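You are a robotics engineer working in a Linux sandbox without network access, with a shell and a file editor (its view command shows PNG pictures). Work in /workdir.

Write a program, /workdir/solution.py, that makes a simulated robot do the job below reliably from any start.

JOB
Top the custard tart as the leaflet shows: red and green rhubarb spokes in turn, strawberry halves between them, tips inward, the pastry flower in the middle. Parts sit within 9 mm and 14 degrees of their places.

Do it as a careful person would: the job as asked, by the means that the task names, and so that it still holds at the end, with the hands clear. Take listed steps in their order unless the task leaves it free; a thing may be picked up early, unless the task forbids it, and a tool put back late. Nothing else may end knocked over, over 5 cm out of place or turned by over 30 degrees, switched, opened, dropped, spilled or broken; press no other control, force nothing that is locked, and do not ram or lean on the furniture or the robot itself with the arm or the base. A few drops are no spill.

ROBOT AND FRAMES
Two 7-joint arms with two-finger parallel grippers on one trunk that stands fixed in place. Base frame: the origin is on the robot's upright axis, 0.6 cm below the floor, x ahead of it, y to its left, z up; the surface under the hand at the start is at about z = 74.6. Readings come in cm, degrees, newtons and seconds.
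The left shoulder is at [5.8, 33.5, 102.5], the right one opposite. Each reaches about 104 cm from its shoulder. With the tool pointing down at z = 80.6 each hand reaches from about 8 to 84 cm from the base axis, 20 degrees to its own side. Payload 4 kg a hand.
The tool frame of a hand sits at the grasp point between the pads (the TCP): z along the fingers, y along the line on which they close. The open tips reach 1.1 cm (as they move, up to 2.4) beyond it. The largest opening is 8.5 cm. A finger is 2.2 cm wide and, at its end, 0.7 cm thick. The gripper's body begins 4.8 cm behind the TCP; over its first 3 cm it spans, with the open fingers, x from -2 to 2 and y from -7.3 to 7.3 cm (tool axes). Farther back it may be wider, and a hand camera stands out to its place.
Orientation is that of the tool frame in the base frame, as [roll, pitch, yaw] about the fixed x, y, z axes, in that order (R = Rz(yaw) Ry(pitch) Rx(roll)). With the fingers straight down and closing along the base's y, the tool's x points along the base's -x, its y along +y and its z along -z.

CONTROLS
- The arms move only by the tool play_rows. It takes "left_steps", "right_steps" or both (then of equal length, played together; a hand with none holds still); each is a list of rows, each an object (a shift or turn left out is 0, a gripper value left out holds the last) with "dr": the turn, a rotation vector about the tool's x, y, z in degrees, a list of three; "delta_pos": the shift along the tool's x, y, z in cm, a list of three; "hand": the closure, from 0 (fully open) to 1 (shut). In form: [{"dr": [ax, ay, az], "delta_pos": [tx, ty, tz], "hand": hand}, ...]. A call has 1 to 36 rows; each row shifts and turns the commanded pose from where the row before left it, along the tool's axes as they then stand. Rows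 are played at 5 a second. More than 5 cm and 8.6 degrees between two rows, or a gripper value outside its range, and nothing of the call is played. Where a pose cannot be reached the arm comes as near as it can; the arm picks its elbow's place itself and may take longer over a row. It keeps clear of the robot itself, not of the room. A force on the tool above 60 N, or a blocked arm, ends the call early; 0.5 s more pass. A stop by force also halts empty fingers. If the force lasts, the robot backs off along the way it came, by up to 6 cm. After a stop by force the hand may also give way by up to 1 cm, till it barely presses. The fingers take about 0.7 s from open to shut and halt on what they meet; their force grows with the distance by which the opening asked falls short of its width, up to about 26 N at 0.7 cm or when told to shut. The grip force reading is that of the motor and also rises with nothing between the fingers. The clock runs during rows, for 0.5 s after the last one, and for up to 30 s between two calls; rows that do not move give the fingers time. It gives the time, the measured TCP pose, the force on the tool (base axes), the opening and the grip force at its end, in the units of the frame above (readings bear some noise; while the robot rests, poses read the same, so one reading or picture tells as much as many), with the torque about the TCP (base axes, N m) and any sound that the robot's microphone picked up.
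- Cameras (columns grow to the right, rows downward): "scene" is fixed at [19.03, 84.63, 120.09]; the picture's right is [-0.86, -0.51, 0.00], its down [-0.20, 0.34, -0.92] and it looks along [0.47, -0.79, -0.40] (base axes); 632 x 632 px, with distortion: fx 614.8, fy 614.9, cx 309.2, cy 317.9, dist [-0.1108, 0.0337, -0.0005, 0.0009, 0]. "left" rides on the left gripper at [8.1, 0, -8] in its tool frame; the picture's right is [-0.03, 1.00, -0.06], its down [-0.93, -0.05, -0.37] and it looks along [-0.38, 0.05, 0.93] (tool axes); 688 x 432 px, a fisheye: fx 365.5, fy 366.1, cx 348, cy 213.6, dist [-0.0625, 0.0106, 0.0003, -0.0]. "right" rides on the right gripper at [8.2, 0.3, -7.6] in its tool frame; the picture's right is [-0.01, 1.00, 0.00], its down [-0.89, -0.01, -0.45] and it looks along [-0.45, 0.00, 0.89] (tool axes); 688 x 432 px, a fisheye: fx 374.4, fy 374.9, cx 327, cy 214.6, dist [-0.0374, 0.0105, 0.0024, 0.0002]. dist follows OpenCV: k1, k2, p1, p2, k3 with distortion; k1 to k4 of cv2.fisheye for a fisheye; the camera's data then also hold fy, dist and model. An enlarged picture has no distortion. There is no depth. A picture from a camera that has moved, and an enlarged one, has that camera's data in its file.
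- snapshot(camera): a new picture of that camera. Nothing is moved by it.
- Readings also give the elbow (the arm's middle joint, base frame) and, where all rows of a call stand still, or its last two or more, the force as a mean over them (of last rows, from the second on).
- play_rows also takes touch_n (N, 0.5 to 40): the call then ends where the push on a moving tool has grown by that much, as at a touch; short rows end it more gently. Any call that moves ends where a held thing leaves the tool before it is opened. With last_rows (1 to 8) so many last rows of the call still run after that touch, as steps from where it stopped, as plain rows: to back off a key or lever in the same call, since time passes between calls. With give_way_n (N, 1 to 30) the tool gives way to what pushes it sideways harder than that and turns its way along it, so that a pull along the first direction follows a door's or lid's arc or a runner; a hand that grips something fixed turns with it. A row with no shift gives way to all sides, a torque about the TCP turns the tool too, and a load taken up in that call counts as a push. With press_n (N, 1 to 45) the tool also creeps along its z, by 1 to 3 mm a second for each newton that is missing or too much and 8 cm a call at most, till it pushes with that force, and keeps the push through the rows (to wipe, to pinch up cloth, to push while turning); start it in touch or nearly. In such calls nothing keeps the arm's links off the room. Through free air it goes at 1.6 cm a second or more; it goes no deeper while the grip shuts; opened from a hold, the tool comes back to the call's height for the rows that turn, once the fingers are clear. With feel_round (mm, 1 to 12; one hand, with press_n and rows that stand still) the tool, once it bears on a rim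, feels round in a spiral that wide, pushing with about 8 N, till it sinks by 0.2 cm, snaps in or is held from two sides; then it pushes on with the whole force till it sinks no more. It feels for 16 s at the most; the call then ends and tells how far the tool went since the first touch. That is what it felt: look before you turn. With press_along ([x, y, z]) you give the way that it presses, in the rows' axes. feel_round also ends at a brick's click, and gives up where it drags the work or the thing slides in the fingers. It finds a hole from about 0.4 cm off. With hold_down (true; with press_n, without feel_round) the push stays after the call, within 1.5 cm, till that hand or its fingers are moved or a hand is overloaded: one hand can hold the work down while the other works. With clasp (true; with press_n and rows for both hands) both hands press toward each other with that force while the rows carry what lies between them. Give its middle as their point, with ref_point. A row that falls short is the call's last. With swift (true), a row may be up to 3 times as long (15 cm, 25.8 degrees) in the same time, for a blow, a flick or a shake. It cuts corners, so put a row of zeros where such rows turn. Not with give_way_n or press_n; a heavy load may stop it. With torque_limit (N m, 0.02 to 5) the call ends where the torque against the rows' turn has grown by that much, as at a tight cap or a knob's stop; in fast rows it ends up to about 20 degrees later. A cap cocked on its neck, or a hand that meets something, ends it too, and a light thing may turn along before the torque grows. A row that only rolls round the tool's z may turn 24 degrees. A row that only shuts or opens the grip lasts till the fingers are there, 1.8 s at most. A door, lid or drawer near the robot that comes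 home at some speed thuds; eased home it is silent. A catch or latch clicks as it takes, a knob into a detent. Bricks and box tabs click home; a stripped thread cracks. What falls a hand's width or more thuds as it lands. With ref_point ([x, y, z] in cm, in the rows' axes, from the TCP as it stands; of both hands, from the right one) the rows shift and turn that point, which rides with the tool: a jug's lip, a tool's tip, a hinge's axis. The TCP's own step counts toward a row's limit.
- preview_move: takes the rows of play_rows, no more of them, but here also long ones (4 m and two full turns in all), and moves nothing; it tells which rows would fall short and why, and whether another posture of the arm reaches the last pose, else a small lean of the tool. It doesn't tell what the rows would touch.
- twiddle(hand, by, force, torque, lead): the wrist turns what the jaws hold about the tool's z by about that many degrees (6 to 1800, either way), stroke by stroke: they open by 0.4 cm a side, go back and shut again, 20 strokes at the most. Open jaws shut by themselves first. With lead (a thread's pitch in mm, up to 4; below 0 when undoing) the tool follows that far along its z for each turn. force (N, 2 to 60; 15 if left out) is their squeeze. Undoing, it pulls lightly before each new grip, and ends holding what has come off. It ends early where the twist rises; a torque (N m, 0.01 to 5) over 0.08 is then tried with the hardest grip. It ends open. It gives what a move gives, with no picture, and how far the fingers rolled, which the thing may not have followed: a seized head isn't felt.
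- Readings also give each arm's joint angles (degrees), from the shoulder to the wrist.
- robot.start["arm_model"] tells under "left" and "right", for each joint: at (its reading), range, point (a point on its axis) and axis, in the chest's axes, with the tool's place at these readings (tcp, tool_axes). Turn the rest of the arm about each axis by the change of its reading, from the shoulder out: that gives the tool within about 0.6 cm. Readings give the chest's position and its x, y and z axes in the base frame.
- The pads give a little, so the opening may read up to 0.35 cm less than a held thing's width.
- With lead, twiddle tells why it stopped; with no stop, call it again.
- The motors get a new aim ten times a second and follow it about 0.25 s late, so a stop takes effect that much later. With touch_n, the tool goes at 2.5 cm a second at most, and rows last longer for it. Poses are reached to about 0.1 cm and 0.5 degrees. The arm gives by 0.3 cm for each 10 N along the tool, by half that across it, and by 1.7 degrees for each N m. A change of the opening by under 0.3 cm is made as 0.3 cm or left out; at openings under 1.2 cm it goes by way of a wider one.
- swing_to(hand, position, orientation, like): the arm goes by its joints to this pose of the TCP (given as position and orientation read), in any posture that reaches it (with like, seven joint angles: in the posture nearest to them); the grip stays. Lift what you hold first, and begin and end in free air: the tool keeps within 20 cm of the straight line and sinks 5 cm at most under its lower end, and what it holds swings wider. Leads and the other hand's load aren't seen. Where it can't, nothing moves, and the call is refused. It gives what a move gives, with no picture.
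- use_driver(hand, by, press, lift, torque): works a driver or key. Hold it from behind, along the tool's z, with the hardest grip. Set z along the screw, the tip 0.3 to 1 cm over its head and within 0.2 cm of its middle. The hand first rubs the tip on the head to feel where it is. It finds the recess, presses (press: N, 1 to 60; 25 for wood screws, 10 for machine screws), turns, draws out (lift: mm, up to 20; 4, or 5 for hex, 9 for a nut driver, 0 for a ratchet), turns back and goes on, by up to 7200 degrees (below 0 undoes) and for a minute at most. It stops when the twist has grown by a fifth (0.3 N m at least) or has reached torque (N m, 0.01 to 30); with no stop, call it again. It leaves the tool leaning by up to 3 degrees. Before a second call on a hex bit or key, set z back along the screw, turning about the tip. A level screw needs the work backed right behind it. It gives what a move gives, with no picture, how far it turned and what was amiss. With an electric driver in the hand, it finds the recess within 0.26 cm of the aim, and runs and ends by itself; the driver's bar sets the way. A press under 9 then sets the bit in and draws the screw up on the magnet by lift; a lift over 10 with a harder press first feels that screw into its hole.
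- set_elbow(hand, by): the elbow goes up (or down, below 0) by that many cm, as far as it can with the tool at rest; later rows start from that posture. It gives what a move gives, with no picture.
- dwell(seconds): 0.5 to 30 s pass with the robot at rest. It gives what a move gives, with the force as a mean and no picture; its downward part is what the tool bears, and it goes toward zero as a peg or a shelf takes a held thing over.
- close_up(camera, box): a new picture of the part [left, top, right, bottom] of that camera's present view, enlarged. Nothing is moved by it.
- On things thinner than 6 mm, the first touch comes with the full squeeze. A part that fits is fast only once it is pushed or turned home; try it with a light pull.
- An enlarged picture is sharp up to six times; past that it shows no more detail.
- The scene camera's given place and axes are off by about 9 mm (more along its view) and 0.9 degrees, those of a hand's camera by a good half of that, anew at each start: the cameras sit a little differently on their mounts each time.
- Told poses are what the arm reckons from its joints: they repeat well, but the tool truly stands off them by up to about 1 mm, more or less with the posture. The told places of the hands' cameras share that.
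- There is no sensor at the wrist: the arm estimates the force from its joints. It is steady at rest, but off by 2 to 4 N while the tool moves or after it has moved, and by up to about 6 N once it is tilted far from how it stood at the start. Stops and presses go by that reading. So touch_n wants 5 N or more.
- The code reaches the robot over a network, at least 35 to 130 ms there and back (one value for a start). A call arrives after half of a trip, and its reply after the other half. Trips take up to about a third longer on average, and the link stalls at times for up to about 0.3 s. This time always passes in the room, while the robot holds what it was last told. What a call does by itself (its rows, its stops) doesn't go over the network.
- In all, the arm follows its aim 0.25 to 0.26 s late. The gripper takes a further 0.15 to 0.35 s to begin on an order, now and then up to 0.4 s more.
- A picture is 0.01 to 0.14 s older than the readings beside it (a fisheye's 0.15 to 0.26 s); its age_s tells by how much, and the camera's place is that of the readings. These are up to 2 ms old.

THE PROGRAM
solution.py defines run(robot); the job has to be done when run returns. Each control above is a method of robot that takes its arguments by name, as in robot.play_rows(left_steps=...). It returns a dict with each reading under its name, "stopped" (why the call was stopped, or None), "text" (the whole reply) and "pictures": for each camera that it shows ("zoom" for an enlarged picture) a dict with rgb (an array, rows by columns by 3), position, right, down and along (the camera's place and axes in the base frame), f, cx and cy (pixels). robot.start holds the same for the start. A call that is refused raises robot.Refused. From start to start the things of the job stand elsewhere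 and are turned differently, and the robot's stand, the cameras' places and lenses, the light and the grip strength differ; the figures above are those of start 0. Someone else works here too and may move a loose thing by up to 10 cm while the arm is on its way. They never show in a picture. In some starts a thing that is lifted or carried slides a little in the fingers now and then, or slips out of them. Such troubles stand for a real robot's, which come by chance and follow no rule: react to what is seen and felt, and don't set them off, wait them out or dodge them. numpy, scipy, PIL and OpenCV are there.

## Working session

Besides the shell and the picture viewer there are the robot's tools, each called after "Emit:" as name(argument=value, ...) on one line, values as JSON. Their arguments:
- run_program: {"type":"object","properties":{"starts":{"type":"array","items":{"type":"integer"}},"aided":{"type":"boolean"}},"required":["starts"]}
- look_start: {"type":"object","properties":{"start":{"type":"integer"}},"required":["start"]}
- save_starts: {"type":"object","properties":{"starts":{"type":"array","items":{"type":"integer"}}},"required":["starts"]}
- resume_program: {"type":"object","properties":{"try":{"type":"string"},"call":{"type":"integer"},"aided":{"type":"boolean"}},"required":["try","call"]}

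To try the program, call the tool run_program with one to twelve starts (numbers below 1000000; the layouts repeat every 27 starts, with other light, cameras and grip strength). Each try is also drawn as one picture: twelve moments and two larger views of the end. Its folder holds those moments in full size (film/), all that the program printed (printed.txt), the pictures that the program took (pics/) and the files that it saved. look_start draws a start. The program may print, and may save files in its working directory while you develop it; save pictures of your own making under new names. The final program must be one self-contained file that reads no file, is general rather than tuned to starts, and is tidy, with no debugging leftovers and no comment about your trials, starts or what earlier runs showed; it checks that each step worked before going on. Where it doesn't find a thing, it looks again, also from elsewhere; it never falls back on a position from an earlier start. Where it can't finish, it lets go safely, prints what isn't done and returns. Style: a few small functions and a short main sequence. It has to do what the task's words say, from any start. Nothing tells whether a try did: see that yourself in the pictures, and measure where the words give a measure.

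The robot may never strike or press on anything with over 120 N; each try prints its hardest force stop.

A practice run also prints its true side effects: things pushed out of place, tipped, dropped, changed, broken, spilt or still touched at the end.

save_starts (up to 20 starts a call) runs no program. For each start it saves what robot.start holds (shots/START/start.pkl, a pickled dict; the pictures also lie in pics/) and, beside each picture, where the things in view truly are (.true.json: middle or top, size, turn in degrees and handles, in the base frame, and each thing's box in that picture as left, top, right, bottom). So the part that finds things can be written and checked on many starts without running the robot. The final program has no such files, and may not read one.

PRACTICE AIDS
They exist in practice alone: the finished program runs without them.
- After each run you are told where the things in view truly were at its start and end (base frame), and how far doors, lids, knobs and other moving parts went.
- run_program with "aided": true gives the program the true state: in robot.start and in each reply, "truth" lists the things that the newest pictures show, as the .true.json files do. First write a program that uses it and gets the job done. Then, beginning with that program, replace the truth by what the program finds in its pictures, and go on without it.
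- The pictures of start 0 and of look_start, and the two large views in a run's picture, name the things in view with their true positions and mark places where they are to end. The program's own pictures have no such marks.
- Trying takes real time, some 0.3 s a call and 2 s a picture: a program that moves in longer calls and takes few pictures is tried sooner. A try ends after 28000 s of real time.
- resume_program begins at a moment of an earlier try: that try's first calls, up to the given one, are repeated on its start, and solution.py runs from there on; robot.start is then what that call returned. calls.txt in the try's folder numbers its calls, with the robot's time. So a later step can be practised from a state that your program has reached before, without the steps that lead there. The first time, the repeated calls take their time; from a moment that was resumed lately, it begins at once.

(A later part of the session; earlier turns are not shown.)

```bash
cd /workdir; mkdir -p dev; cat > dev/mont.py <<'E'
import cv2,numpy as np,sys
def mont(files,out,cols,scale=1.0,labels=None):
    ims=[cv2.imread(f) if isinstance(f,str) else f for f in files]
    ims=[cv2.resize(i,None,fx=scale,fy=scale,interpolation=cv2.INTER_AREA if scale<1 else cv2.INTER_CUBIC) for i in ims]
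    h=max(i.shape[0] for i in ims);w=max(i.shape[1] for i in ims)
    rows=(len(ims)+cols-1)//cols
    M=np.zeros((rows*h,cols*w,3),np.uint8)
    for k,i in enumerate(ims):
        i=i.copy()
        if labels: cv2.putText(i,str(labels[k]),(5,20),0,0.6,(255,255,0),2)
        M[k//cols*h:k//cols*h+i.shape[0],k%cols*w:k%cols*w+i.shape[1]]=i
    cv2.imwrite(out,M)
E
python3 -c "
import sys;sys.path.insert(0,'dev')
from mont import *
mont([f'shots/{i}/pics/000_scene.png' for i in range(12)],'dev/m1.png',4,0.75,list(range(12)))
mont([f'shots/{i}/pics/000_scene.png' for i in range(12,27)],'dev/m2.png',5,0.6,list(range(12,27)))
mont([f'shots/{i}/pics/000_{c}.png' for i in range(1,7) for c in ('right','left')],'dev/m3.png',4,0.7,[i for i in range(1,7) for c in 'ab'])
"
python3 - <<'E'
import json,pickle
for i in range(27):
    T={}
    for c in ('scene','left','right'):
        for t in json.load(open(f'shots/{i}/pics/000_{c}.true.json'))['things']:
            T[(t['name'],tuple(t['centre']))]=t
    d=pickle.load(open(f'shots/{i}/start.pkl','rb'))
    print('==',i,d['left_position'],d['right_position'],d['pictures']['scene']['position'],[ (p['rgb'].shape[:2],p['model'],p['f']) for p in d['pictures'].values()])
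    names=sorted({k[0] for k in T})
    for n in names:
        L=[t for k,t in T.items() if k[0]==n]
        print('  ',n,len(L),{tuple(t['size']) for t in L},' '.join(f"({t['centre'][0]},{t['centre'][1]},{t['foot_top_z'][0]},{t['yaw']:.0f}{',T'+str(t['tilt']) if t['tilt'] else ''})" for t in L))
E
```

```text
== 0 [49.91, 21.59, 104.09] [51.39, -17.61, 99.56] [ 19.03  84.63 120.09] [((632, 632), 'radial', 614.8), ((432, 688), 'fisheye', 374.4), ((432, 688), 'fisheye', 365.5)]
   custard tart 1 {(22.8, 22.8, 2.7)} (65.7,4.0,74.6,-106)
   green rhubarb stick 4 {(5.8, 1.8, 1.4)} (64.6,35.7,75.4,-52) (53.2,23.4,75.4,-51) (66.4,25.6,75.4,177) (76.9,20.4,75.4,-72)
   red rhubarb stick 4 {(5.8, 1.8, 1.4)} (57.2,40.3,75.4,119) (76.4,27.8,75.4,-175) (65.3,21.9,75.4,10) (78.7,40.7,74.6,176)
   strawberry half 7 {(3.2, 2.8, 1.5)} (51.2,-20.5,75.4,134) (54.8,-22.0,75.4,123) (69.9,-20.1,75.4,177) (68.3,-14.7,75.4,-177) (65.0,-18.2,75.4,68) (61.1,-29.5,75.4,-20) (74.5,-18.9,75.4,-70)
== 1 [41.24, 20.28, 108.12] [44.19, -12.48, 106.8] [ 22.17 107.37 133.08] [((632, 632), 'radial', 769.2), ((432, 688), 'fisheye', 385.9), ((432, 688), 'fisheye', 349.7)]
   custard tart 1 {(22.8, 22.8, 2.7)} (61.7,-5.1,74.1,-86)
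   green rhubarb stick 4 {(5.8, 1.8, 1.4)} (55.2,19.1,74.9,-95) (61.1,17.1,74.9,-83) (66.7,14.4,74.9,-101) (59.1,26.1,74.9,85)
   red rhubarb stick 4 {(5.8, 1.8, 1.4)} (75.4,-33.4,74.9,107) (72.4,11.4,74.9,-6) (68.7,22.2,74.9,-35) (77.2,25.2,74.9,-152)
   strawberry half 7 {(3.2, 2.8, 1.5)} (55.1,-21.6,74.9,72) (49.1,-36.0,74.1,-89) (56.8,-36.3,74.9,9) (61.5,30.1,74.9,143) (64.9,-26.9,74.9,-87) (62.0,-34.7,74.9,-136) (76.2,-26.9,74.9,3)
== 2 [43.02, 16.24, 107.35] [50.07, -21.18, 100.85] [ 13.72  78.06 113.16] [((632, 632), 'radial', 572.9), ((432, 688), 'fisheye', 381.2), ((432, 688), 'fisheye', 375.1)]
   custard tart 1 {(22.8, 22.8, 2.7)} (66.2,2.7,73.4,-92)
   green rhubarb stick 4 {(5.8, 1.8, 1.4)} (63.9,32.5,74.2,-67) (66.5,21.4,74.2,102) (59.4,38.9,73.3,-13,T28) (55.3,29.6,74.2,42)
   red rhubarb stick 4 {(5.8, 1.8, 1.4)} (72.2,20.4,74.2,93) (50.2,26.3,73.4,77) (69.2,26.5,74.2,-16) (73.7,39.4,73.3,133,T10)
   strawberry half 7 {(3.2, 2.8, 1.5)} (74.5,-18.2,74.2,114) (52.4,-15.7,73.4,-36) (58.7,-27.1,74.2,145) (60.3,-21.1,74.2,-60) (79.3,-19.3,74.2,41) (58.8,-16.6,74.2,24) (66.7,-14.2,74.2,-103)
== 3 [50.98, 18.94, 103.88] [49.15, -23.3, 107.09] [ 12.04  72.05 110.88] [((632, 632), 'radial', 539.1), ((432, 688), 'fisheye', 382.7), ((432, 688), 'fisheye', 391.6)]
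   custard tart 1 {(22.8, 22.8, 2.7)} (66.5,4.0,73.0,-102)
   green rhubarb stick 4 {(5.8, 1.8, 1.4)} (66.0,34.6,73.8,99) (66.5,26.0,73.8,77) (71.1,21.4,73.8,-43) (71.8,34.2,73.8,-165)
   red rhubarb stick 4 {(5.8, 1.8, 1.4)} (60.9,24.4,73.8,-116) (79.9,23.5,73.8,78) (81.3,37.1,73.0,-155,T13) (83.9,27.7,73.8,47)
   strawberry half 7 {(3.2, 2.8, 1.5)} (53.9,-14.4,72.9,-139,T20) (59.2,-26.9,73.8,-75) (55.7,-33.1,73.8,-163) (62.3,-29.8,73.8,172) (78.0,-22.0,73.8,-103) (76.7,-15.7,73.8,168) (56.6,-17.6,73.8,89)
== 4 [47.79, 25.84, 102.44] [41.09, -20.7, 108.32] [ 15.29  79.11 105.22] [((632, 632), 'radial', 575.4), ((432, 688), 'fisheye', 378.6), ((432, 688), 'fisheye', 367.2)]
   custard tart 1 {(22.8, 22.8, 2.7)} (66.7,1.5,73.5,-76)
   green rhubarb stick 4 {(5.8, 1.8, 1.4)} (56.8,15.0,74.3,33) (74.4,29.1,74.3,171) (49.0,23.1,73.4,-78,T97) (68.3,19.6,74.3,100)
   red rhubarb stick 4 {(5.8, 1.8, 1.4)} (73.9,22.7,74.3,-162) (56.3,29.9,74.3,166) (62.3,20.3,74.3,119) (74.0,38.9,73.5,-108,T12)
   strawberry half 7 {(3.2, 2.8, 1.5)} (61.9,-15.3,74.3,-146) (59.9,-24.9,74.3,93) (63.2,-27.8,74.3,80) (57.0,-19.2,73.5,-157) (85.6,-25.6,73.5,-39) (73.2,-22.2,74.3,99) (64.6,-21.0,74.3,173)
== 5 [45.23, 30.23, 106.09] [50.84, -19.08, 103.05] [  9.98 120.71 115.36] [((632, 632), 'radial', 792.5), ((432, 688), 'fisheye', 368.3), ((432, 688), 'fisheye', 359.9)]
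   custard tart 1 {(22.8, 22.8, 2.7)} (66.1,6.9,73.3,-71)
   green rhubarb stick 4 {(5.8, 1.8, 1.4)} (73.9,44.9,73.3,-1) (77.1,29.2,73.3,83) (64.2,30.7,74.1,-35) (51.8,22.3,74.1,-62)
   red rhubarb stick 4 {(5.8, 1.8, 1.4)} (62.9,24.2,74.1,-144) (65.5,36.2,74.1,60) (64.1,41.1,74.1,-103) (71.5,33.6,74.1,-152)
   strawberry half 7 {(3.2, 2.8, 1.5)} (55.1,-14.1,73.3,-100) (61.1,-25.4,74.1,25) (71.3,-14.2,74.1,143) (69.0,-8.9,74.1,180) (81.0,-9.3,74.1,69) (70.9,-22.6,74.1,72) (76.3,-15.8,74.1,-7)
== 6 [46.57, 28.02, 109.2] [43.34, -15.08, 109.73] [ 38.62  85.46 125.37] [((632, 632), 'radial', 682.0), ((432, 688), 'fisheye', 356.7), ((432, 688), 'fisheye', 400.9)]
   custard tart 1 {(22.8, 22.8, 2.7)} (70.4,6.4,74.8,-95)
   green rhubarb stick 4 {(5.8, 1.8, 1.4)} (54.5,20.0,74.8,92) (75.2,36.2,75.6,-72) (71.4,24.2,75.6,151) (78.2,25.6,75.6,-44)
   red rhubarb stick 4 {(5.8, 1.8, 1.4)} (57.2,41.0,74.8,-94,T9) (63.0,31.0,75.6,-73) (73.3,41.0,75.6,-118) (56.2,31.4,75.6,-85)
   strawberry half 7 {(3.2, 2.8, 1.5)} (57.1,-13.7,75.6,-31) (57.5,-24.0,75.6,-159) (66.3,-27.5,75.6,-42) (60.4,-16.8,75.6,27) (80.3,-17.8,75.6,149) (75.8,-12.6,75.6,172) (64.0,-13.1,75.6,88)
== 7 [49.99, 21.49, 100.95] [49.57, -22.39, 106.62] [  8.79 140.35 140.33] [((632, 632), 'radial', 784.7), ((432, 688), 'fisheye', 352.3), ((432, 688), 'fisheye', 407.8)]
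   custard tart 1 {(22.8, 22.8, 2.7)} (69.3,-5.6,74.6,-179)
   green rhubarb stick 4 {(5.8, 1.8, 1.4)} (58.4,15.9,75.4,-99) (61.6,29.8,75.4,-2) (70.4,14.7,75.4,134) (59.2,23.6,75.4,171)
   red rhubarb stick 4 {(5.8, 1.8, 1.4)} (63.8,16.0,75.4,-42) (77.8,17.4,75.4,75) (71.5,26.0,75.4,-166) (81.3,25.3,75.4,-110)
   strawberry half 7 {(3.2, 2.8, 1.5)} (59.4,-21.5,74.6,18) (57.6,-36.2,75.4,-28) (58.1,-42.5,75.4,-164) (67.5,-23.1,75.4,-52) (70.7,-33.3,75.4,-140) (69.9,-39.9,75.4,-12) (74.1,-23.2,75.4,49)
== 8 [43.28, 15.66, 105.59] [47.64, -26.2, 107.12] [ 27.45  75.43 123.99] [((632, 632), 'radial', 681.1), ((432, 688), 'fisheye', 372.1), ((432, 688), 'fisheye', 383.7)]
   custard tart 1 {(22.8, 22.8, 2.7)} (64.4,-1.5,74.8,-102)
   green rhubarb stick 4 {(5.8, 1.8, 1.4)} (52.8,25.4,75.6,-87) (71.0,13.4,75.6,-42) (63.6,18.1,75.6,-12) (72.6,19.0,75.6,28)
   red rhubarb stick 4 {(5.8, 1.8, 1.4)} (73.7,29.3,75.6,165) (69.3,23.8,75.6,-1) (67.1,35.7,74.8,91,T10) (56.7,37.5,74.8,-180,T38)
   strawberry half 7 {(3.2, 2.8, 1.5)} (55.6,-13.9,75.6,-120) (49.6,-30.6,75.6,73) (54.6,-20.6,75.6,-169) (71.8,-29.4,75.6,-114) (59.9,-15.0,75.6,-96) (58.2,-24.5,75.6,145) (71.5,-23.2,75.6,-153)
== 9 [47.44, 26.55, 104.1] [44.8, -10.32, 108.79] [ 11.6  114.13 126.42] [((632, 632), 'radial', 761.6), ((432, 688), 'fisheye', 396.2), ((432, 688), 'fisheye', 348.3)]
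   custard tart 1 {(22.8, 22.8, 2.7)} (69.5,7.2,73.8,-82)
   green rhubarb stick 4 {(5.8, 1.8, 1.4)} (61.0,26.5,74.6,167) (60.6,36.9,74.6,1) (67.6,40.2,74.6,-101) (81.5,36.8,74.6,18)
   red rhubarb stick 4 {(5.8, 1.8, 1.4)} (74.1,43.8,74.6,12) (67.7,31.8,74.6,-17) (74.4,29.2,74.6,-167) (81.0,41.0,74.6,-6)
   strawberry half 7 {(3.2, 2.8, 1.5)} (82.7,-6.0,73.8,174) (56.2,-16.7,74.6,-7) (63.3,-14.2,74.6,153) (69.7,-10.7,74.6,47) (68.6,-16.9,74.6,81) (63.6,-9.1,74.6,157) (76.4,-15.2,74.6,122)
== 10 [51.98, 36.66, 107.77] [51.71, -16.6, 103.68] [ 24.64  85.26 118.74] [((632, 632), 'radial', 639.0), ((432, 688), 'fisheye', 381.0), ((432, 688), 'fisheye', 368.2)]
   custard tart 1 {(22.8, 22.8, 2.7)} (68.7,9.0,74.0,-77)
   green rhubarb stick 4 {(5.8, 1.8, 1.4)} (54.2,30.8,74.8,97) (67.2,35.7,74.8,-27) (60.2,24.9,74.0,-178) (59.0,34.9,74.8,155)
   red rhubarb stick 4 {(5.8, 1.8, 1.4)} (72.2,33.1,74.8,-93) (56.8,-16.3,74.8,172) (78.9,44.6,74.0,-14) (80.3,30.5,74.0,-70,T12)
   strawberry half 7 {(3.2, 2.8, 1.5)} (70.0,-13.6,74.8,-50) (63.2,-15.7,74.8,-100) (63.1,-5.9,74.8,-21) (69.5,-7.0,74.8,123) (56.6,-12.2,74.8,-109) (55.9,44.0,74.8,157) (75.8,-10.2,74.8,-140)
== 11 [46.71, 27.82, 102.14] [50.29, -20.57, 99.33] [  5.26 105.63 132.47] [((632, 632), 'radial', 784.7), ((432, 688), 'fisheye', 381.9), ((432, 688), 'fisheye', 357.6)]
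   custard tart 1 {(22.8, 22.8, 2.7)} (62.9,5.1,73.2,-87)
   green rhubarb stick 4 {(5.8, 1.8, 1.4)} (64.3,33.1,74.0,-72) (62.7,26.4,74.0,170) (72.5,28.6,74.0,24) (75.0,35.6,74.0,73)
   red rhubarb stick 4 {(5.8, 1.8, 1.4)} (61.4,22.4,74.0,7) (54.4,27.0,74.0,-65) (67.8,35.7,74.0,-74) (72.6,21.7,74.0,-50)
   strawberry half 7 {(3.2, 2.8, 1.5)} (57.0,-14.5,74.0,-119) (54.6,-19.3,74.0,-39) (59.4,-20.0,74.0,159) (81.6,-23.1,73.2,-66) (67.2,-20.5,74.0,-141) (62.8,-12.0,74.0,40) (71.4,-13.4,74.0,-30)
== 12 [55.88, 28.5, 98.37] [49.92, -21.52, 102.41] [ 37.89  82.44 114.2 ] [((632, 632), 'radial', 765.4), ((432, 688), 'fisheye', 386.4), ((432, 688), 'fisheye', 371.4)]
   custard tart 1 {(22.8, 22.8, 2.7)} (67.1,1.2,73.0,-62)
   green rhubarb stick 4 {(5.8, 1.8, 1.4)} (53.1,17.1,73.0,114) (66.5,29.3,73.8,39) (72.0,21.2,73.8,-49) (75.8,30.5,73.8,133)
   red rhubarb stick 4 {(5.8, 1.8, 1.4)} (64.8,22.1,73.8,27) (77.6,23.0,73.8,-48) (66.1,38.7,73.0,-161) (57.9,21.7,73.8,87)
   strawberry half 7 {(3.2, 2.8, 1.5)} (61.5,-21.4,73.8,27) (57.4,-33.7,73.0,-5) (63.5,-27.1,73.8,-70) (70.7,-16.6,73.8,138) (74.6,-29.8,73.8,88) (55.9,-21.9,73.0,-84) (82.6,-15.6,73.8,-24)
== 13 [46.77, 41.78, 100.58] [45.65, -5.49, 97.34] [  1.59  78.52 112.25] [((632, 632), 'radial', 601.5), ((432, 688), 'fisheye', 395.0), ((432, 688), 'fisheye', 360.7)]
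   custard tart 1 {(22.8, 22.8, 2.7)} (64.5,16.4,73.1,-65)
   green rhubarb stick 4 {(5.8, 1.8, 1.4)} (66.9,48.1,73.9,35) (64.5,33.7,73.9,-169) (54.1,27.8,73.1,10) (54.9,44.7,73.9,130)
   red rhubarb stick 4 {(5.8, 1.8, 1.4)} (59.4,36.9,73.9,91) (69.9,43.1,73.9,60) (77.5,41.0,73.1,-87) (75.6,50.4,73.9,32)
   strawberry half 7 {(3.2, 2.8, 1.5)} (59.6,-8.5,73.9,-156) (72.8,-17.5,73.9,3) (58.2,-11.8,73.9,-176) (63.7,-3.7,73.9,-21) (72.3,-10.1,73.9,113) (73.3,-1.5,73.9,100) (54.2,-1.1,73.1,91)
== 14 [48.3, 24.88, 106.24] [44.97, -9.6, 106.17] [  5.4  106.5  136.74] [((632, 632), 'radial', 754.1), ((432, 688), 'fisheye', 381.4), ((432, 688), 'fisheye', 372.7)]
   custard tart 1 {(22.8, 22.8, 2.7)} (65.6,8.4,73.4,-93)
   green rhubarb stick 4 {(5.8, 1.8, 1.4)} (54.8,25.4,74.2,169) (69.5,22.5,74.2,-40) (81.9,43.7,73.4,-175) (66.7,35.0,74.2,-177)
   red rhubarb stick 4 {(5.8, 1.8, 1.4)} (59.5,37.3,74.2,13) (72.8,37.4,74.2,-14) (72.8,28.7,74.2,133) (77.7,33.5,74.2,-139)
   strawberry half 7 {(3.2, 2.8, 1.5)} (81.6,-7.6,73.4,83) (59.0,-17.4,74.2,-57) (54.0,-23.6,74.2,179) (67.4,-9.4,74.2,41) (61.7,-12.9,74.2,98) (77.6,-19.5,74.2,-2) (61.6,-8.5,74.2,170)
== 15 [42.97, 16.34, 107.68] [47.72, -26.06, 104.21] [  7.13  62.17 109.1 ] [((632, 632), 'radial', 598.2), ((432, 688), 'fisheye', 395.1), ((432, 688), 'fisheye', 385.6)]
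   custard tart 1 {(22.8, 22.8, 2.7)} (66.8,-6.8,75.0,-65)
   green rhubarb stick 4 {(5.8, 1.8, 1.4)} (68.8,25.8,75.8,67) (71.2,31.6,75.8,94) (65.4,13.5,75.8,7) (79.9,16.9,75.8,91)
   red rhubarb stick 4 {(5.8, 1.8, 1.4)} (73.6,26.4,75.8,90) (55.0,28.8,75.0,23) (64.6,25.8,75.8,71) (59.2,20.1,75.8,37)
   strawberry half 7 {(3.2, 2.8, 1.5)} (58.5,-27.4,75.8,35) (58.8,-33.0,74.8,-84,T22) (85.1,-29.4,75.8,9) (68.8,-25.1,75.8,-155) (71.6,-30.1,75.8,-141) (65.5,-32.3,75.8,38) (77.2,-20.5,75.8,-107)
== 16 [46.55, 27.93, 102.85] [44.42, -11.72, 107.03] [  0.7   72.8  116.07] [((632, 632), 'radial', 714.5), ((432, 688), 'fisheye', 358.4), ((432, 688), 'fisheye', 344.0)]
   custard tart 1 {(22.8, 22.8, 2.7)} (68.8,9.8,74.4,-96)
   green rhubarb stick 4 {(5.8, 1.8, 1.4)} (71.2,30.8,75.2,-24) (64.4,28.8,75.2,105) (52.1,32.9,74.4,112,T29) (69.5,43.0,75.2,-180)
   red rhubarb stick 4 {(5.8, 1.8, 1.4)} (68.2,24.7,75.2,-2) (63.0,37.6,75.2,-66) (60.2,29.7,75.2,-104) (79.5,40.2,74.4,-166,T14)
   strawberry half 7 {(3.2, 2.8, 1.5)} (52.1,-15.4,74.4,-133) (61.6,-15.7,75.2,58) (75.7,-10.6,75.2,15) (52.9,-9.0,74.4,-22) (71.2,-16.5,75.2,-39) (65.8,-23.3,75.2,79) (67.7,-6.9,75.2,-28)
== 17 [49.58, 22.25, 100.87] [50.31, -20.52, 101.74] [ 26.27  81.9  128.55] [((632, 632), 'radial', 741.4), ((432, 688), 'fisheye', 370.9), ((432, 688), 'fisheye', 374.4)]
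   custard tart 1 {(22.8, 22.8, 2.7)} (69.5,3.0,74.3,-104)
   green rhubarb stick 4 {(5.8, 1.8, 1.4)} (54.1,26.6,75.1,85) (60.0,29.2,75.1,3) (67.9,37.2,75.1,-69) (54.5,34.9,75.1,-126)
   red rhubarb stick 4 {(5.8, 1.8, 1.4)} (72.8,26.3,75.1,59) (62.4,36.2,75.1,153) (65.5,23.3,75.1,164) (69.9,40.6,75.1,-90)
   strawberry half 7 {(3.2, 2.8, 1.5)} (62.1,-13.5,75.1,-119) (56.4,-14.9,75.1,-163) (56.9,-21.6,75.1,108) (64.9,-18.2,75.1,14) (58.1,-25.6,75.1,45) (66.4,-29.0,75.1,-131) (74.8,-13.6,75.1,74)
== 18 [42.88, 16.63, 108.22] [48.83, -23.97, 101.74] [ 12.04  71.68 117.52] [((632, 632), 'radial', 700.2), ((432, 688), 'fisheye', 351.5), ((432, 688), 'fisheye', 392.5)]
   custard tart 1 {(22.8, 22.8, 2.7)} (65.1,1.7,74.5,-88)
   green rhubarb stick 4 {(5.8, 1.8, 1.4)} (55.6,35.9,75.3,-48) (59.8,19.8,75.3,-14) (77.6,24.8,75.3,-84) (57.9,28.1,75.3,81)
   red rhubarb stick 4 {(5.8, 1.8, 1.4)} (51.3,16.6,74.5,87) (66.8,32.1,75.3,97) (76.3,16.5,75.3,-51) (64.3,23.9,75.3,-56)
   strawberry half 7 {(3.2, 2.8, 1.5)} (59.1,-13.6,74.3,9,T31) (57.1,-21.8,75.3,-70) (53.2,-25.8,75.3,-99) (64.5,-15.1,75.3,95) (65.6,-25.0,75.3,91) (65.5,-32.2,75.3,90) (53.1,-18.5,75.3,5)
== 19 [42.75, 17.03, 109.64] [50.64, -19.71, 102.45] [ 24.28  74.03 115.76] [((632, 632), 'radial', 679.4), ((432, 688), 'fisheye', 358.2), ((432, 688), 'fisheye', 366.7)]
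   custard tart 1 {(22.8, 22.8, 2.7)} (65.9,-4.8,74.8,-88)
   green rhubarb stick 4 {(5.8, 1.8, 1.4)} (61.2,30.1,75.6,-178) (59.2,23.7,75.6,103) (72.4,23.7,75.6,-125) (72.8,12.9,75.6,-49)
   red rhubarb stick 4 {(5.8, 1.8, 1.4)} (82.5,11.1,74.8,-87) (56.1,14.9,75.6,-86) (75.7,32.3,74.8,125) (79.7,22.7,75.6,-9)
   strawberry half 7 {(3.2, 2.8, 1.5)} (67.3,-28.8,75.6,-39) (57.9,-36.2,75.6,-66) (64.1,-39.2,75.6,-155) (76.0,-22.1,75.6,144) (71.5,-36.7,75.6,-13) (61.1,-30.6,75.6,44) (70.6,-24.4,75.6,-80)
== 20 [48.18, 25.13, 106.17] [51.1, -18.32, 99.35] [  0.89  99.51 137.51] [((632, 632), 'radial', 769.2), ((432, 688), 'fisheye', 341.7), ((432, 688), 'fisheye', 374.3)]
   custard tart 1 {(22.8, 22.8, 2.7)} (67.7,3.8,74.2,-73)
   green rhubarb stick 4 {(5.8, 1.8, 1.4)} (77.8,35.8,75.0,77) (63.8,21.3,75.0,57) (69.3,24.3,75.0,127) (60.0,30.5,75.0,-106)
   red rhubarb stick 4 {(5.8, 1.8, 1.4)} (55.2,36.6,75.0,-160) (66.7,32.9,75.0,132) (76.2,25.1,75.0,-84) (55.8,24.3,75.0,25)
   strawberry half 7 {(3.2, 2.8, 1.5)} (82.9,-8.2,74.2,-83) (70.4,-21.9,75.0,36) (66.8,-14.4,75.0,-35) (59.7,-17.1,75.0,-118) (74.5,-14.4,75.0,58) (65.3,-25.2,75.0,108) (71.6,-28.2,75.0,-112)
== 21 [50.93, 18.82, 100.16] [50.45, -20.27, 100.79] [ 22.5   74.98 124.51] [((632, 632), 'radial', 619.2), ((432, 688), 'fisheye', 368.3), ((432, 688), 'fisheye', 367.0)]
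   custard tart 1 {(22.8, 22.8, 2.7)} (67.4,-3.0,74.4,-95)
   green rhubarb stick 4 {(5.8, 1.8, 1.4)} (72.8,10.7,75.2,0) (65.5,23.9,75.2,-25) (56.2,30.4,75.2,140) (72.4,16.2,75.2,82)
   red rhubarb stick 4 {(5.8, 1.8, 1.4)} (54.4,19.8,75.2,61) (64.5,30.4,75.2,134) (78.0,28.1,75.2,-109) (73.8,32.4,74.4,-77,T8)
   strawberry half 7 {(3.2, 2.8, 1.5)} (72.4,-22.1,75.2,156) (59.8,-26.7,75.2,127) (55.8,-26.1,75.2,123) (55.3,-32.0,75.2,-131) (81.0,-35.4,74.4,89) (79.8,-22.6,75.2,-64) (67.5,-27.3,75.2,-19)
== 22 [46.34, 28.4, 103.0] [51.0, -18.78, 104.71] [  6.47  70.9  114.74] [((632, 632), 'radial', 630.7), ((432, 688), 'fisheye', 352.2), ((432, 688), 'fisheye', 365.9)]
   custard tart 1 {(22.8, 22.8, 2.7)} (62.9,8.8,74.9,-84)
   green rhubarb stick 4 {(5.8, 1.8, 1.4)} (56.9,23.6,75.7,159) (67.3,38.3,75.7,22) (59.1,37.0,75.7,57) (75.5,30.8,75.7,-5)
   red rhubarb stick 4 {(5.8, 1.8, 1.4)} (49.8,31.2,74.8,114,T35) (67.1,26.2,75.7,167) (61.9,30.5,75.7,94) (75.4,40.9,74.9,-32,T14)
   strawberry half 7 {(3.2, 2.8, 1.5)} (59.2,-9.9,75.7,-130) (53.0,-7.6,74.9,-53) (56.3,-14.2,75.7,-62) (66.2,-8.6,75.7,120) (71.9,-10.8,75.7,160) (78.4,-15.9,75.7,138) (55.7,-23.0,75.7,-10)
== 23 [48.59, 24.34, 99.88] [48.1, -25.37, 103.15] [ -6.77 107.81 110.21] [((632, 632), 'radial', 710.6), ((432, 688), 'fisheye', 384.8), ((432, 688), 'fisheye', 360.4)]
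   custard tart 1 {(22.8, 22.8, 2.7)} (60.6,0.9,73.5,-70)
   green rhubarb stick 4 {(5.8, 1.8, 1.4)} (65.3,19.6,74.3,35) (58.1,16.0,73.5,163) (81.2,35.4,73.5,43,T9) (76.2,21.1,74.3,107)
   red rhubarb stick 4 {(5.8, 1.8, 1.4)} (60.0,31.6,74.3,-63) (66.9,27.1,74.3,-80) (75.6,31.6,74.3,0) (56.0,27.2,74.3,-91)
   strawberry half 7 {(3.2, 2.8, 1.5)} (57.1,-21.6,74.3,129) (52.6,-23.6,74.3,93) (52.0,-15.3,73.1,168,T34) (53.1,-28.3,74.3,174) (62.3,-26.3,74.3,-80) (58.3,-33.7,74.3,-29) (72.7,-15.8,74.3,138)
== 24 [45.13, 30.26, 108.05] [50.3, -20.58, 99.85] [  5.29  73.5  118.63] [((632, 632), 'radial', 572.7), ((432, 688), 'fisheye', 375.0), ((432, 688), 'fisheye', 376.0)]
   custard tart 1 {(22.8, 22.8, 2.7)} (67.2,6.9,74.9,-88)
   green rhubarb stick 4 {(5.8, 1.8, 1.4)} (63.9,25.6,75.7,142) (61.8,34.2,75.7,-9) (59.2,41.5,75.7,-120) (74.7,32.4,75.7,-142)
   red rhubarb stick 4 {(5.8, 1.8, 1.4)} (54.4,31.0,75.7,-78) (71.8,24.5,75.7,1) (80.7,37.6,75.7,-36) (69.5,40.6,75.7,-2)
   strawberry half 7 {(3.2, 2.8, 1.5)} (57.3,-9.3,75.7,-73) (52.5,-16.0,75.7,-173) (50.4,-12.1,75.7,78) (59.5,-13.7,75.7,-87) (76.1,-15.0,74.9,-112) (63.5,-20.7,75.7,-17) (72.4,-10.2,75.7,38)
== 25 [44.04, 13.23, 104.79] [48.64, -24.28, 100.98] [  9.89  64.5  118.3 ] [((632, 632), 'radial', 675.6), ((432, 688), 'fisheye', 355.5), ((432, 688), 'fisheye', 358.7)]
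   custard tart 1 {(22.8, 22.8, 2.7)} (65.0,0.3,74.8,-104)
   green rhubarb stick 4 {(5.8, 1.8, 1.4)} (53.2,27.0,75.6,82) (54.6,19.4,75.6,-20) (62.8,17.1,75.6,-124) (71.2,16.4,75.6,129)
   red rhubarb stick 4 {(5.8, 1.8, 1.4)} (56.6,24.3,75.6,86) (61.6,29.0,75.6,16) (68.5,24.4,75.6,149) (76.6,29.3,75.6,-167)
   strawberry half 7 {(3.2, 2.8, 1.5)} (61.0,-17.0,75.6,152) (54.2,-19.9,74.8,30) (82.5,-20.2,75.6,83) (69.6,-22.3,75.6,-33) (63.5,-21.2,75.6,144) (65.5,-30.5,75.6,19) (77.1,-21.1,75.6,14)
== 26 [47.11, 26.97, 105.2] [32.22, -55.89, 105.45] [ 31.59  82.81 116.4 ] [((632, 632), 'radial', 624.0), ((432, 688), 'fisheye', 359.9), ((432, 688), 'fisheye', 353.9)]
   custard tart 1 {(22.8, 22.8, 2.7)} (64.7,0.2,73.5,-90)
   green rhubarb stick 4 {(5.8, 1.8, 1.4)} (51.7,19.4,74.3,-80) (60.2,24.0,74.3,-16) (71.9,18.5,74.3,73) (54.9,31.5,74.3,-44)
   red rhubarb stick 4 {(5.8, 1.8, 1.4)} (69.5,35.5,73.5,172,T35) (78.9,33.4,73.5,118) (67.2,20.8,74.3,169) (70.2,27.1,74.3,-64)
   strawberry half 7 {(3.2, 2.8, 1.5)} (57.0,-18.6,74.3,158) (58.1,-24.0,74.3,-16) (54.3,-30.2,74.3,68) (73.5,-17.0,74.3,173) (62.3,-15.7,74.3,-124) (67.6,-31.9,74.3,41) (81.0,-25.4,73.2,-58,T24)
```

View /workdir/dev/m1.png

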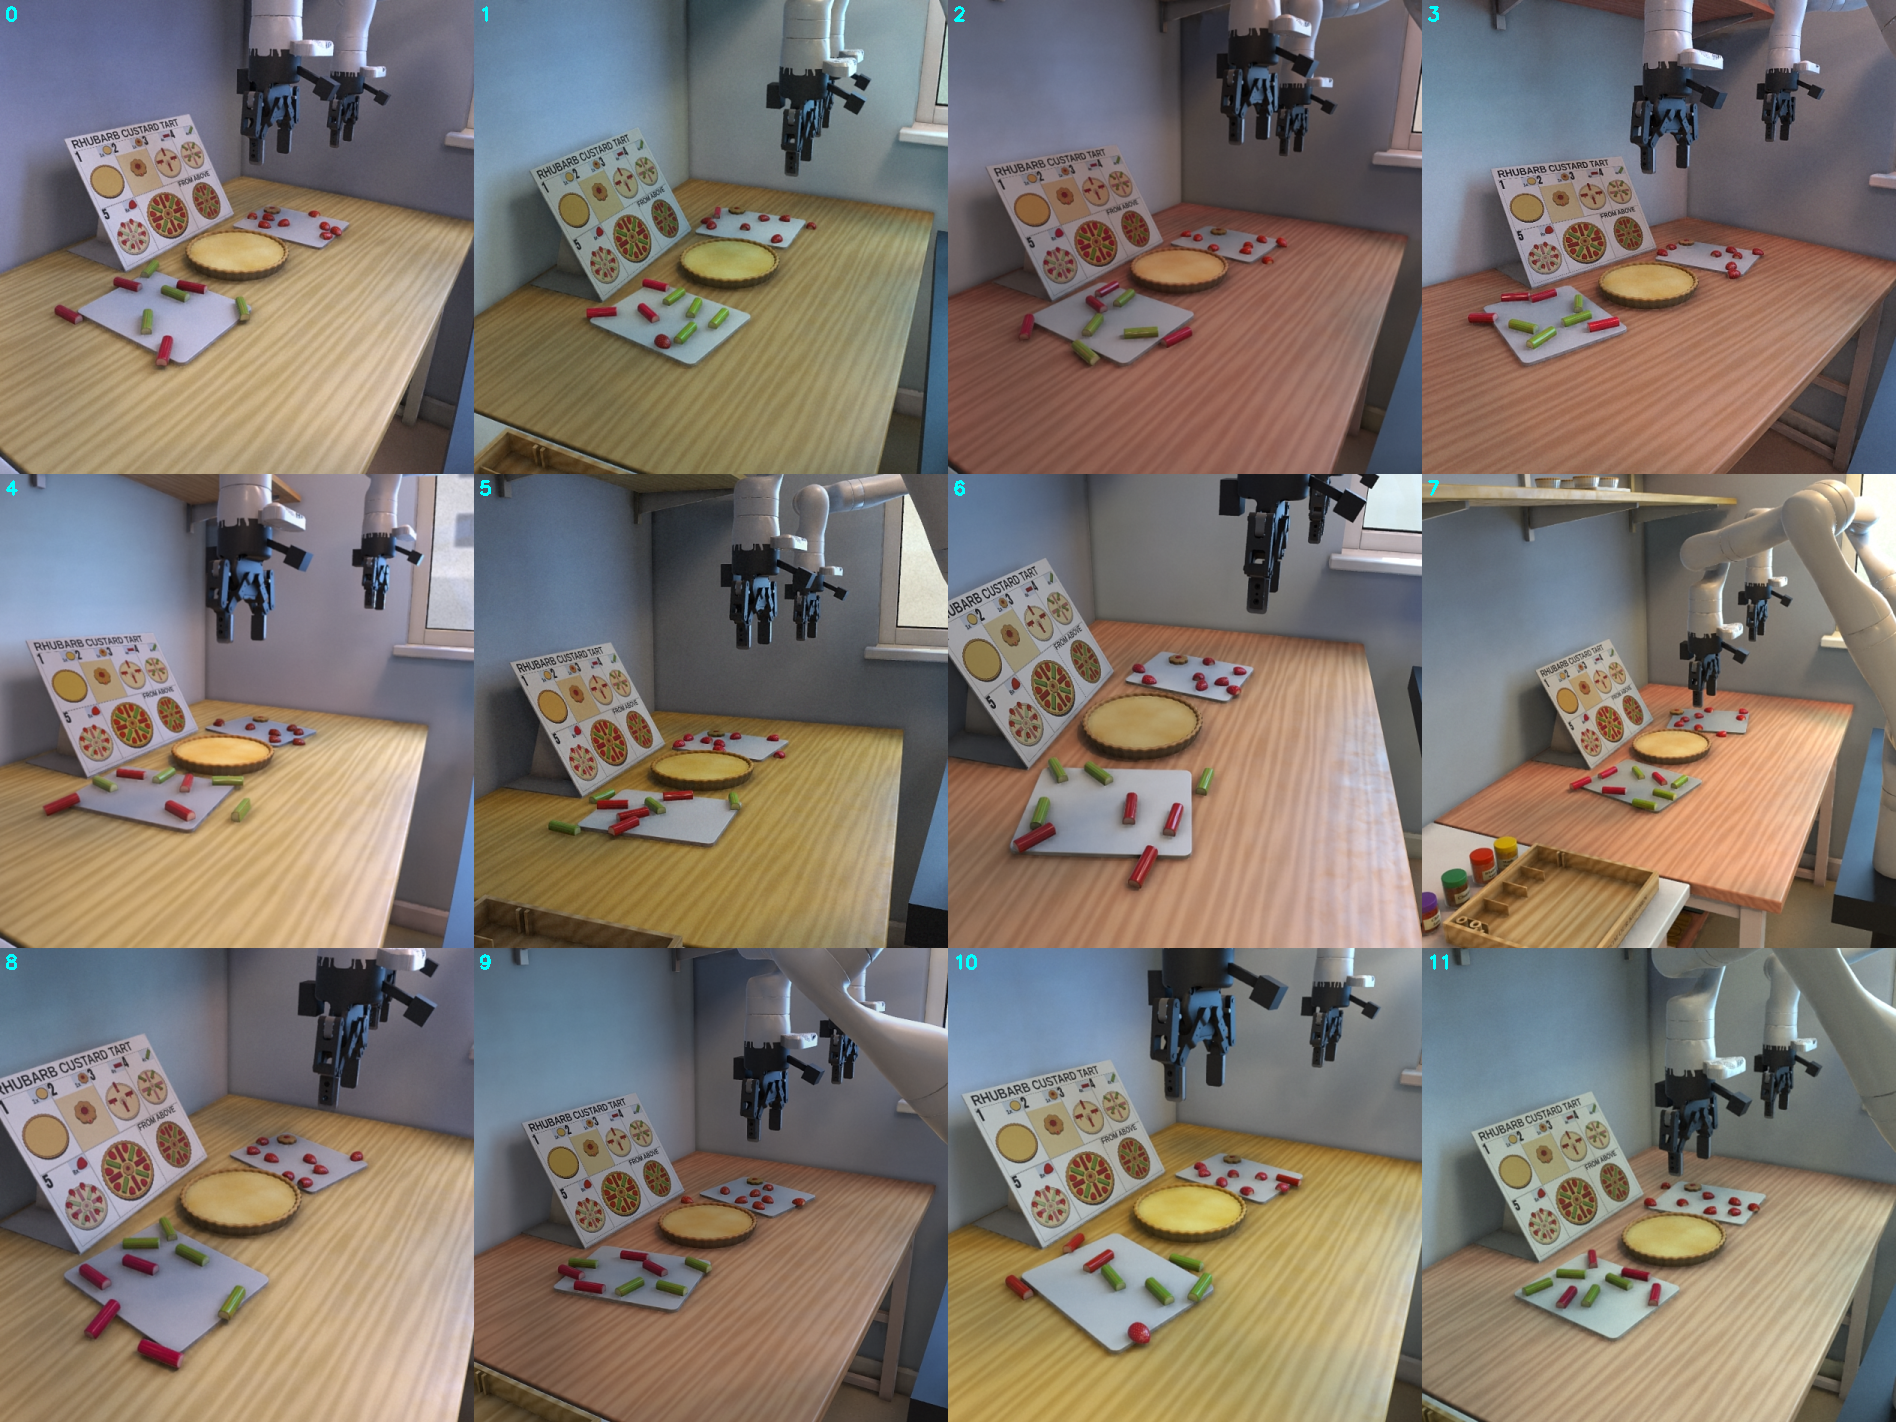

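View /workdir/dev/m2.png

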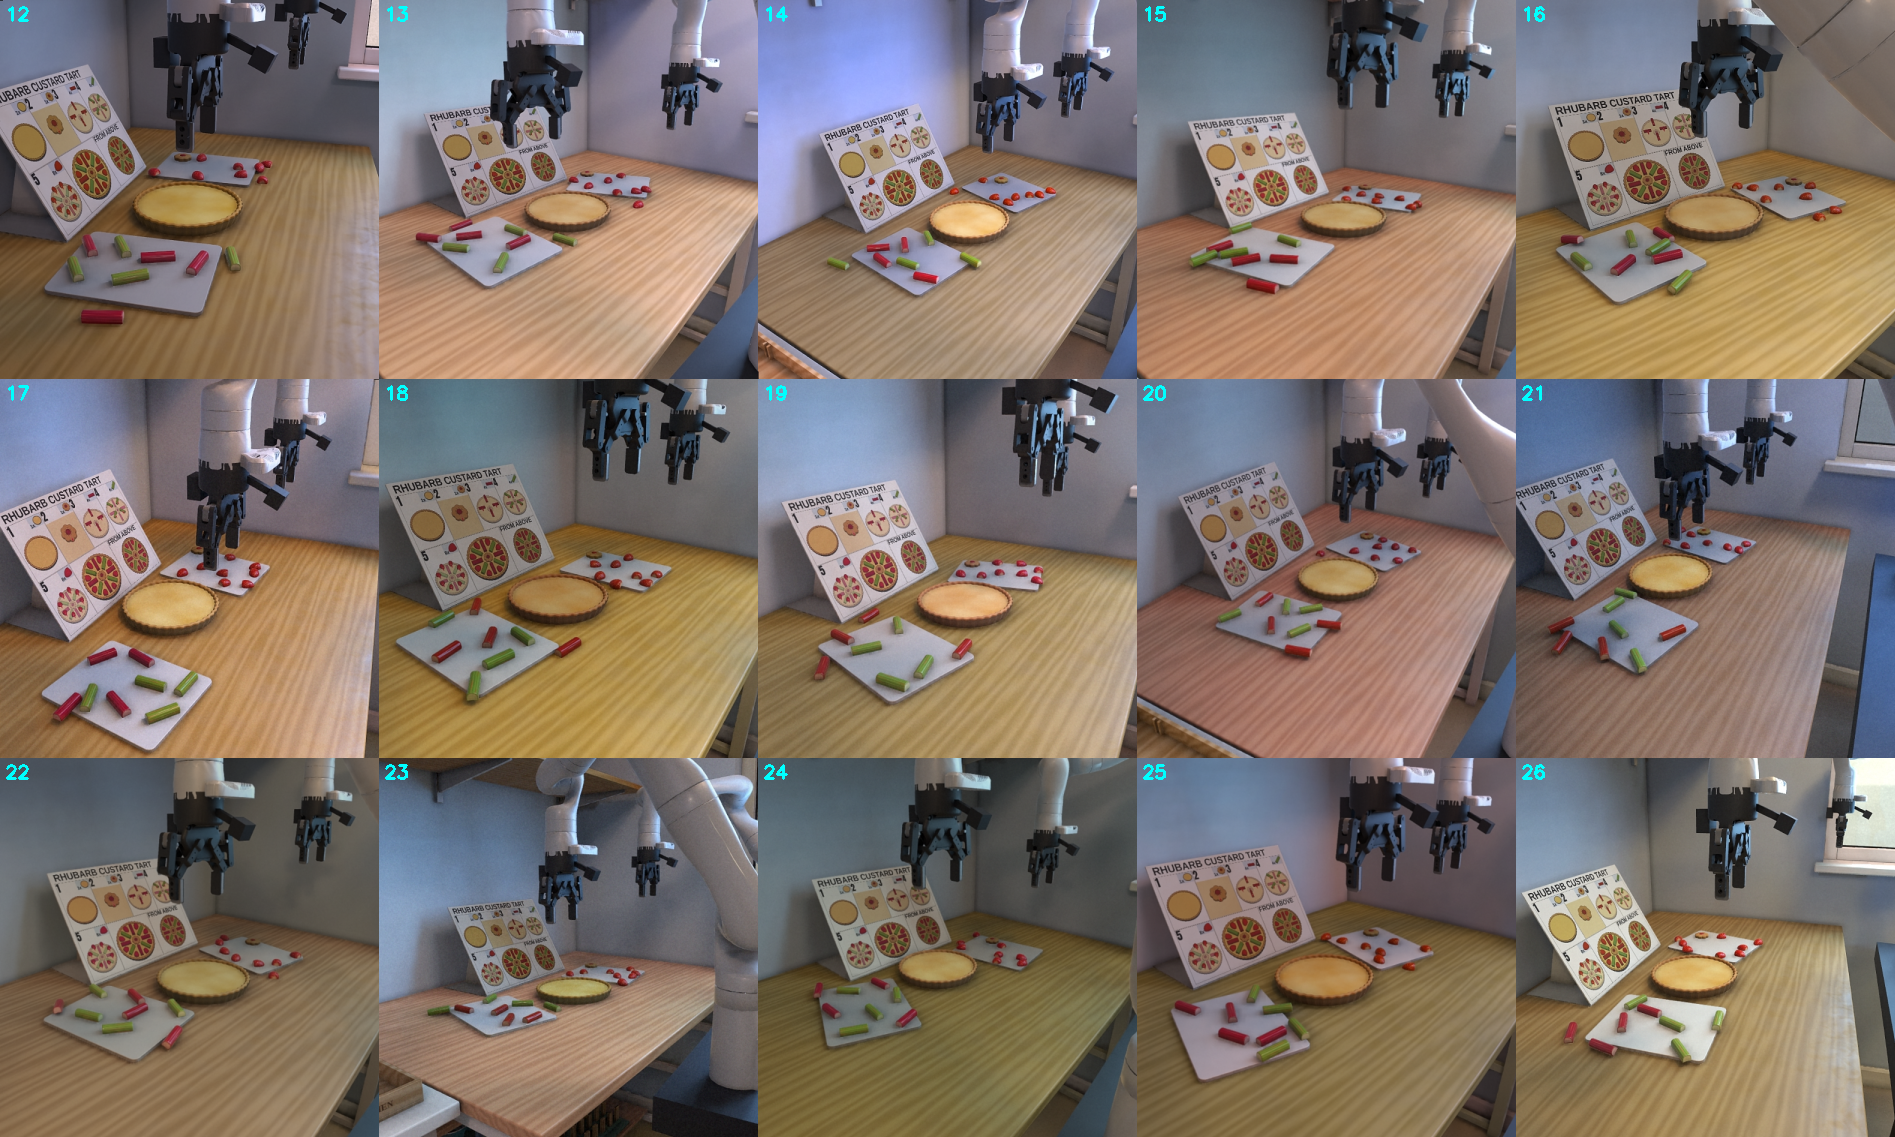

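View /workdir/dev/m3.png

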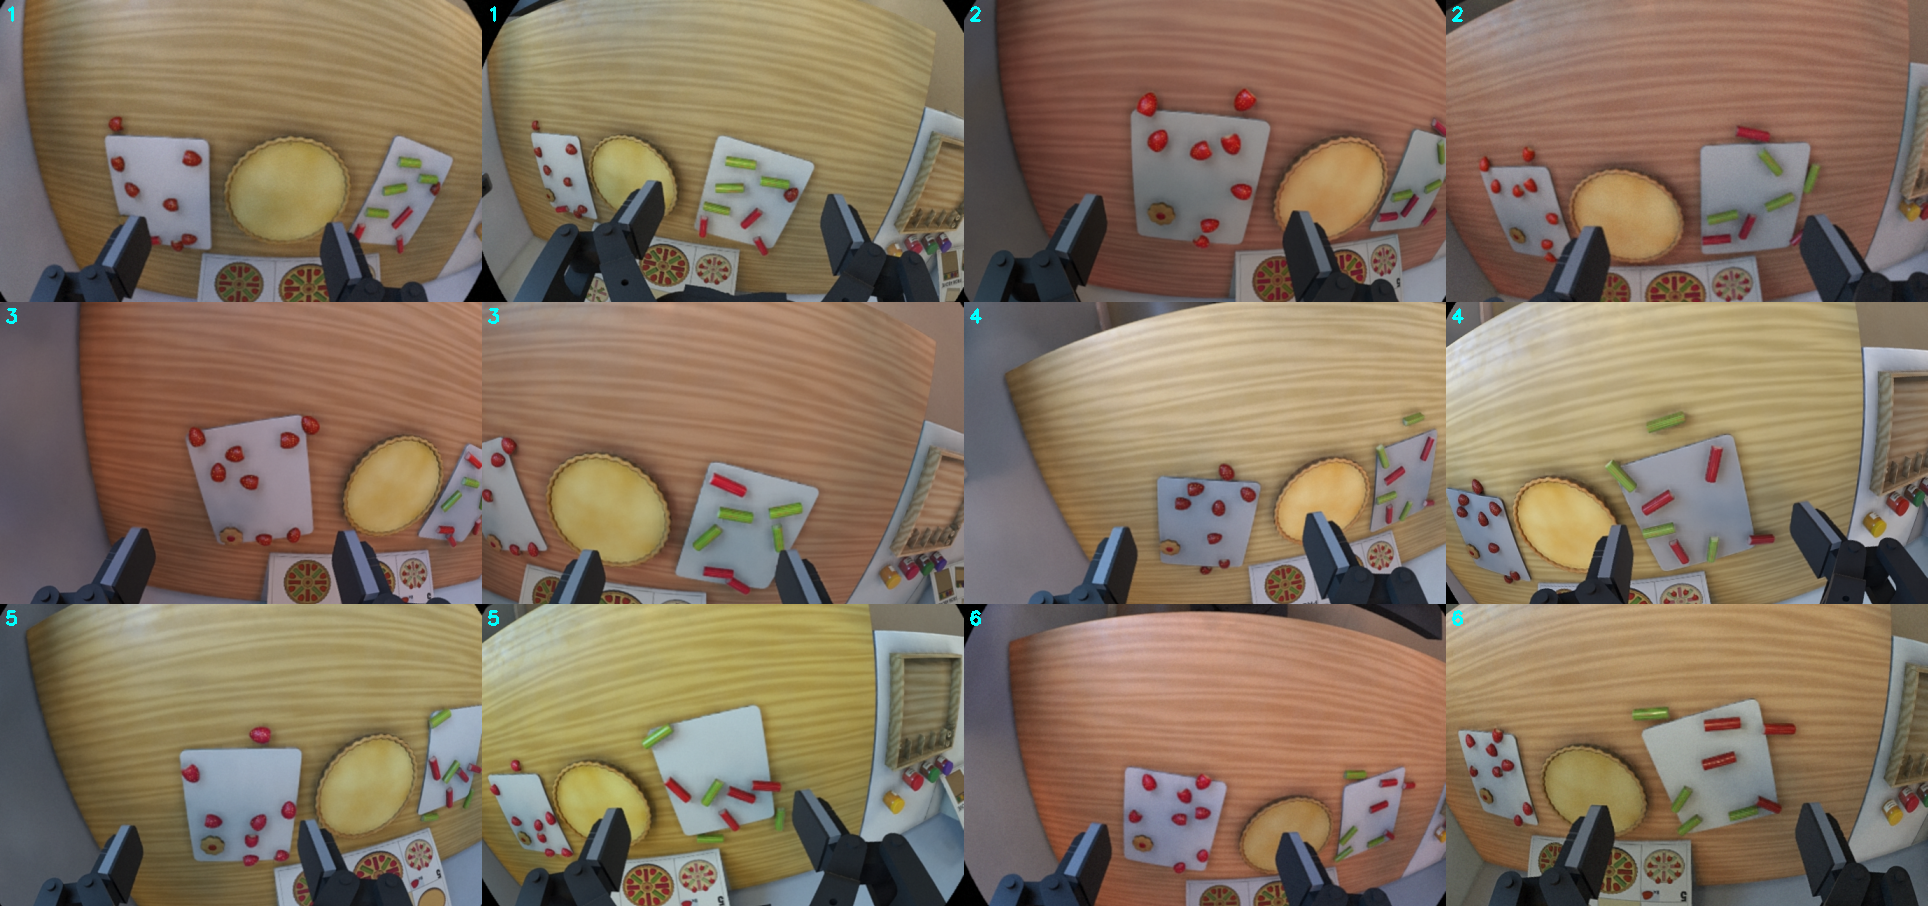

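```bash
cd /workdir; cat > solution.py <<'E'
import numpy as np, pickle, math
from scipy.spatial.transform import Rotation as Rot
def R_of(o): return Rot.from_euler('xyz',o,degrees=True).as_matrix()
def down(yaw,lean=0): return Rot.from_euler('z',yaw,degrees=True).as_matrix()@Rot.from_euler('y',-lean,degrees=True).as_matrix()@np.diag([-1,1,-1.])
def rows(p,R,q,S,hand=None):
    rv=Rot.from_matrix(R.T@S).as_rotvec(degrees=True)
    n=max(1,math.ceil(np.linalg.norm(q-p)/4.5),math.ceil(np.linalg.norm(rv)/8))
    out=[]
    for i in range(n):
        Ri=R@Rot.from_rotvec(rv*i/n,degrees=True).as_matrix()
        r=dict(dr=(rv/n).tolist(),delta_pos=(Ri.T@(q-p)/n).tolist())
        if hand is not None: r['hand']=hand
        out.append(r)
    return out
def run(robot):
    last=robot.start
    def go(h,q,S,hand=None):
        nonlocal last
        rs=rows(np.array(last[h+'_position']),R_of(last[h+'_orientation']),np.array(q,float),S,hand)
        last=robot.play_rows(**{h+'_steps':rs})
        print(q,last['text'],list(last['pictures']))
    r=robot.close_up(camera='scene',box=[80,140,330,390]); print(r['text'], r.keys())
    go('right',[45,-35,105],down(0))
    go('left',[62,4,103],down(0,25))
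    r=robot.snapshot(camera='left');print(r['text'],r.keys(), r.get('truth'))
    r=robot.close_up(camera='left',box=[140,40,560,340]); print(r['text'],{k:(v if k!='rgb' else v.shape) for k,v in r['pictures']['zoom'].items()})
    go('left',[50,30,105],down(0))
    go('right',[70,-22,95],down(0))
    r=robot.snapshot(camera='right');print(r.get('truth'))
E
```

```text
(no output)
```

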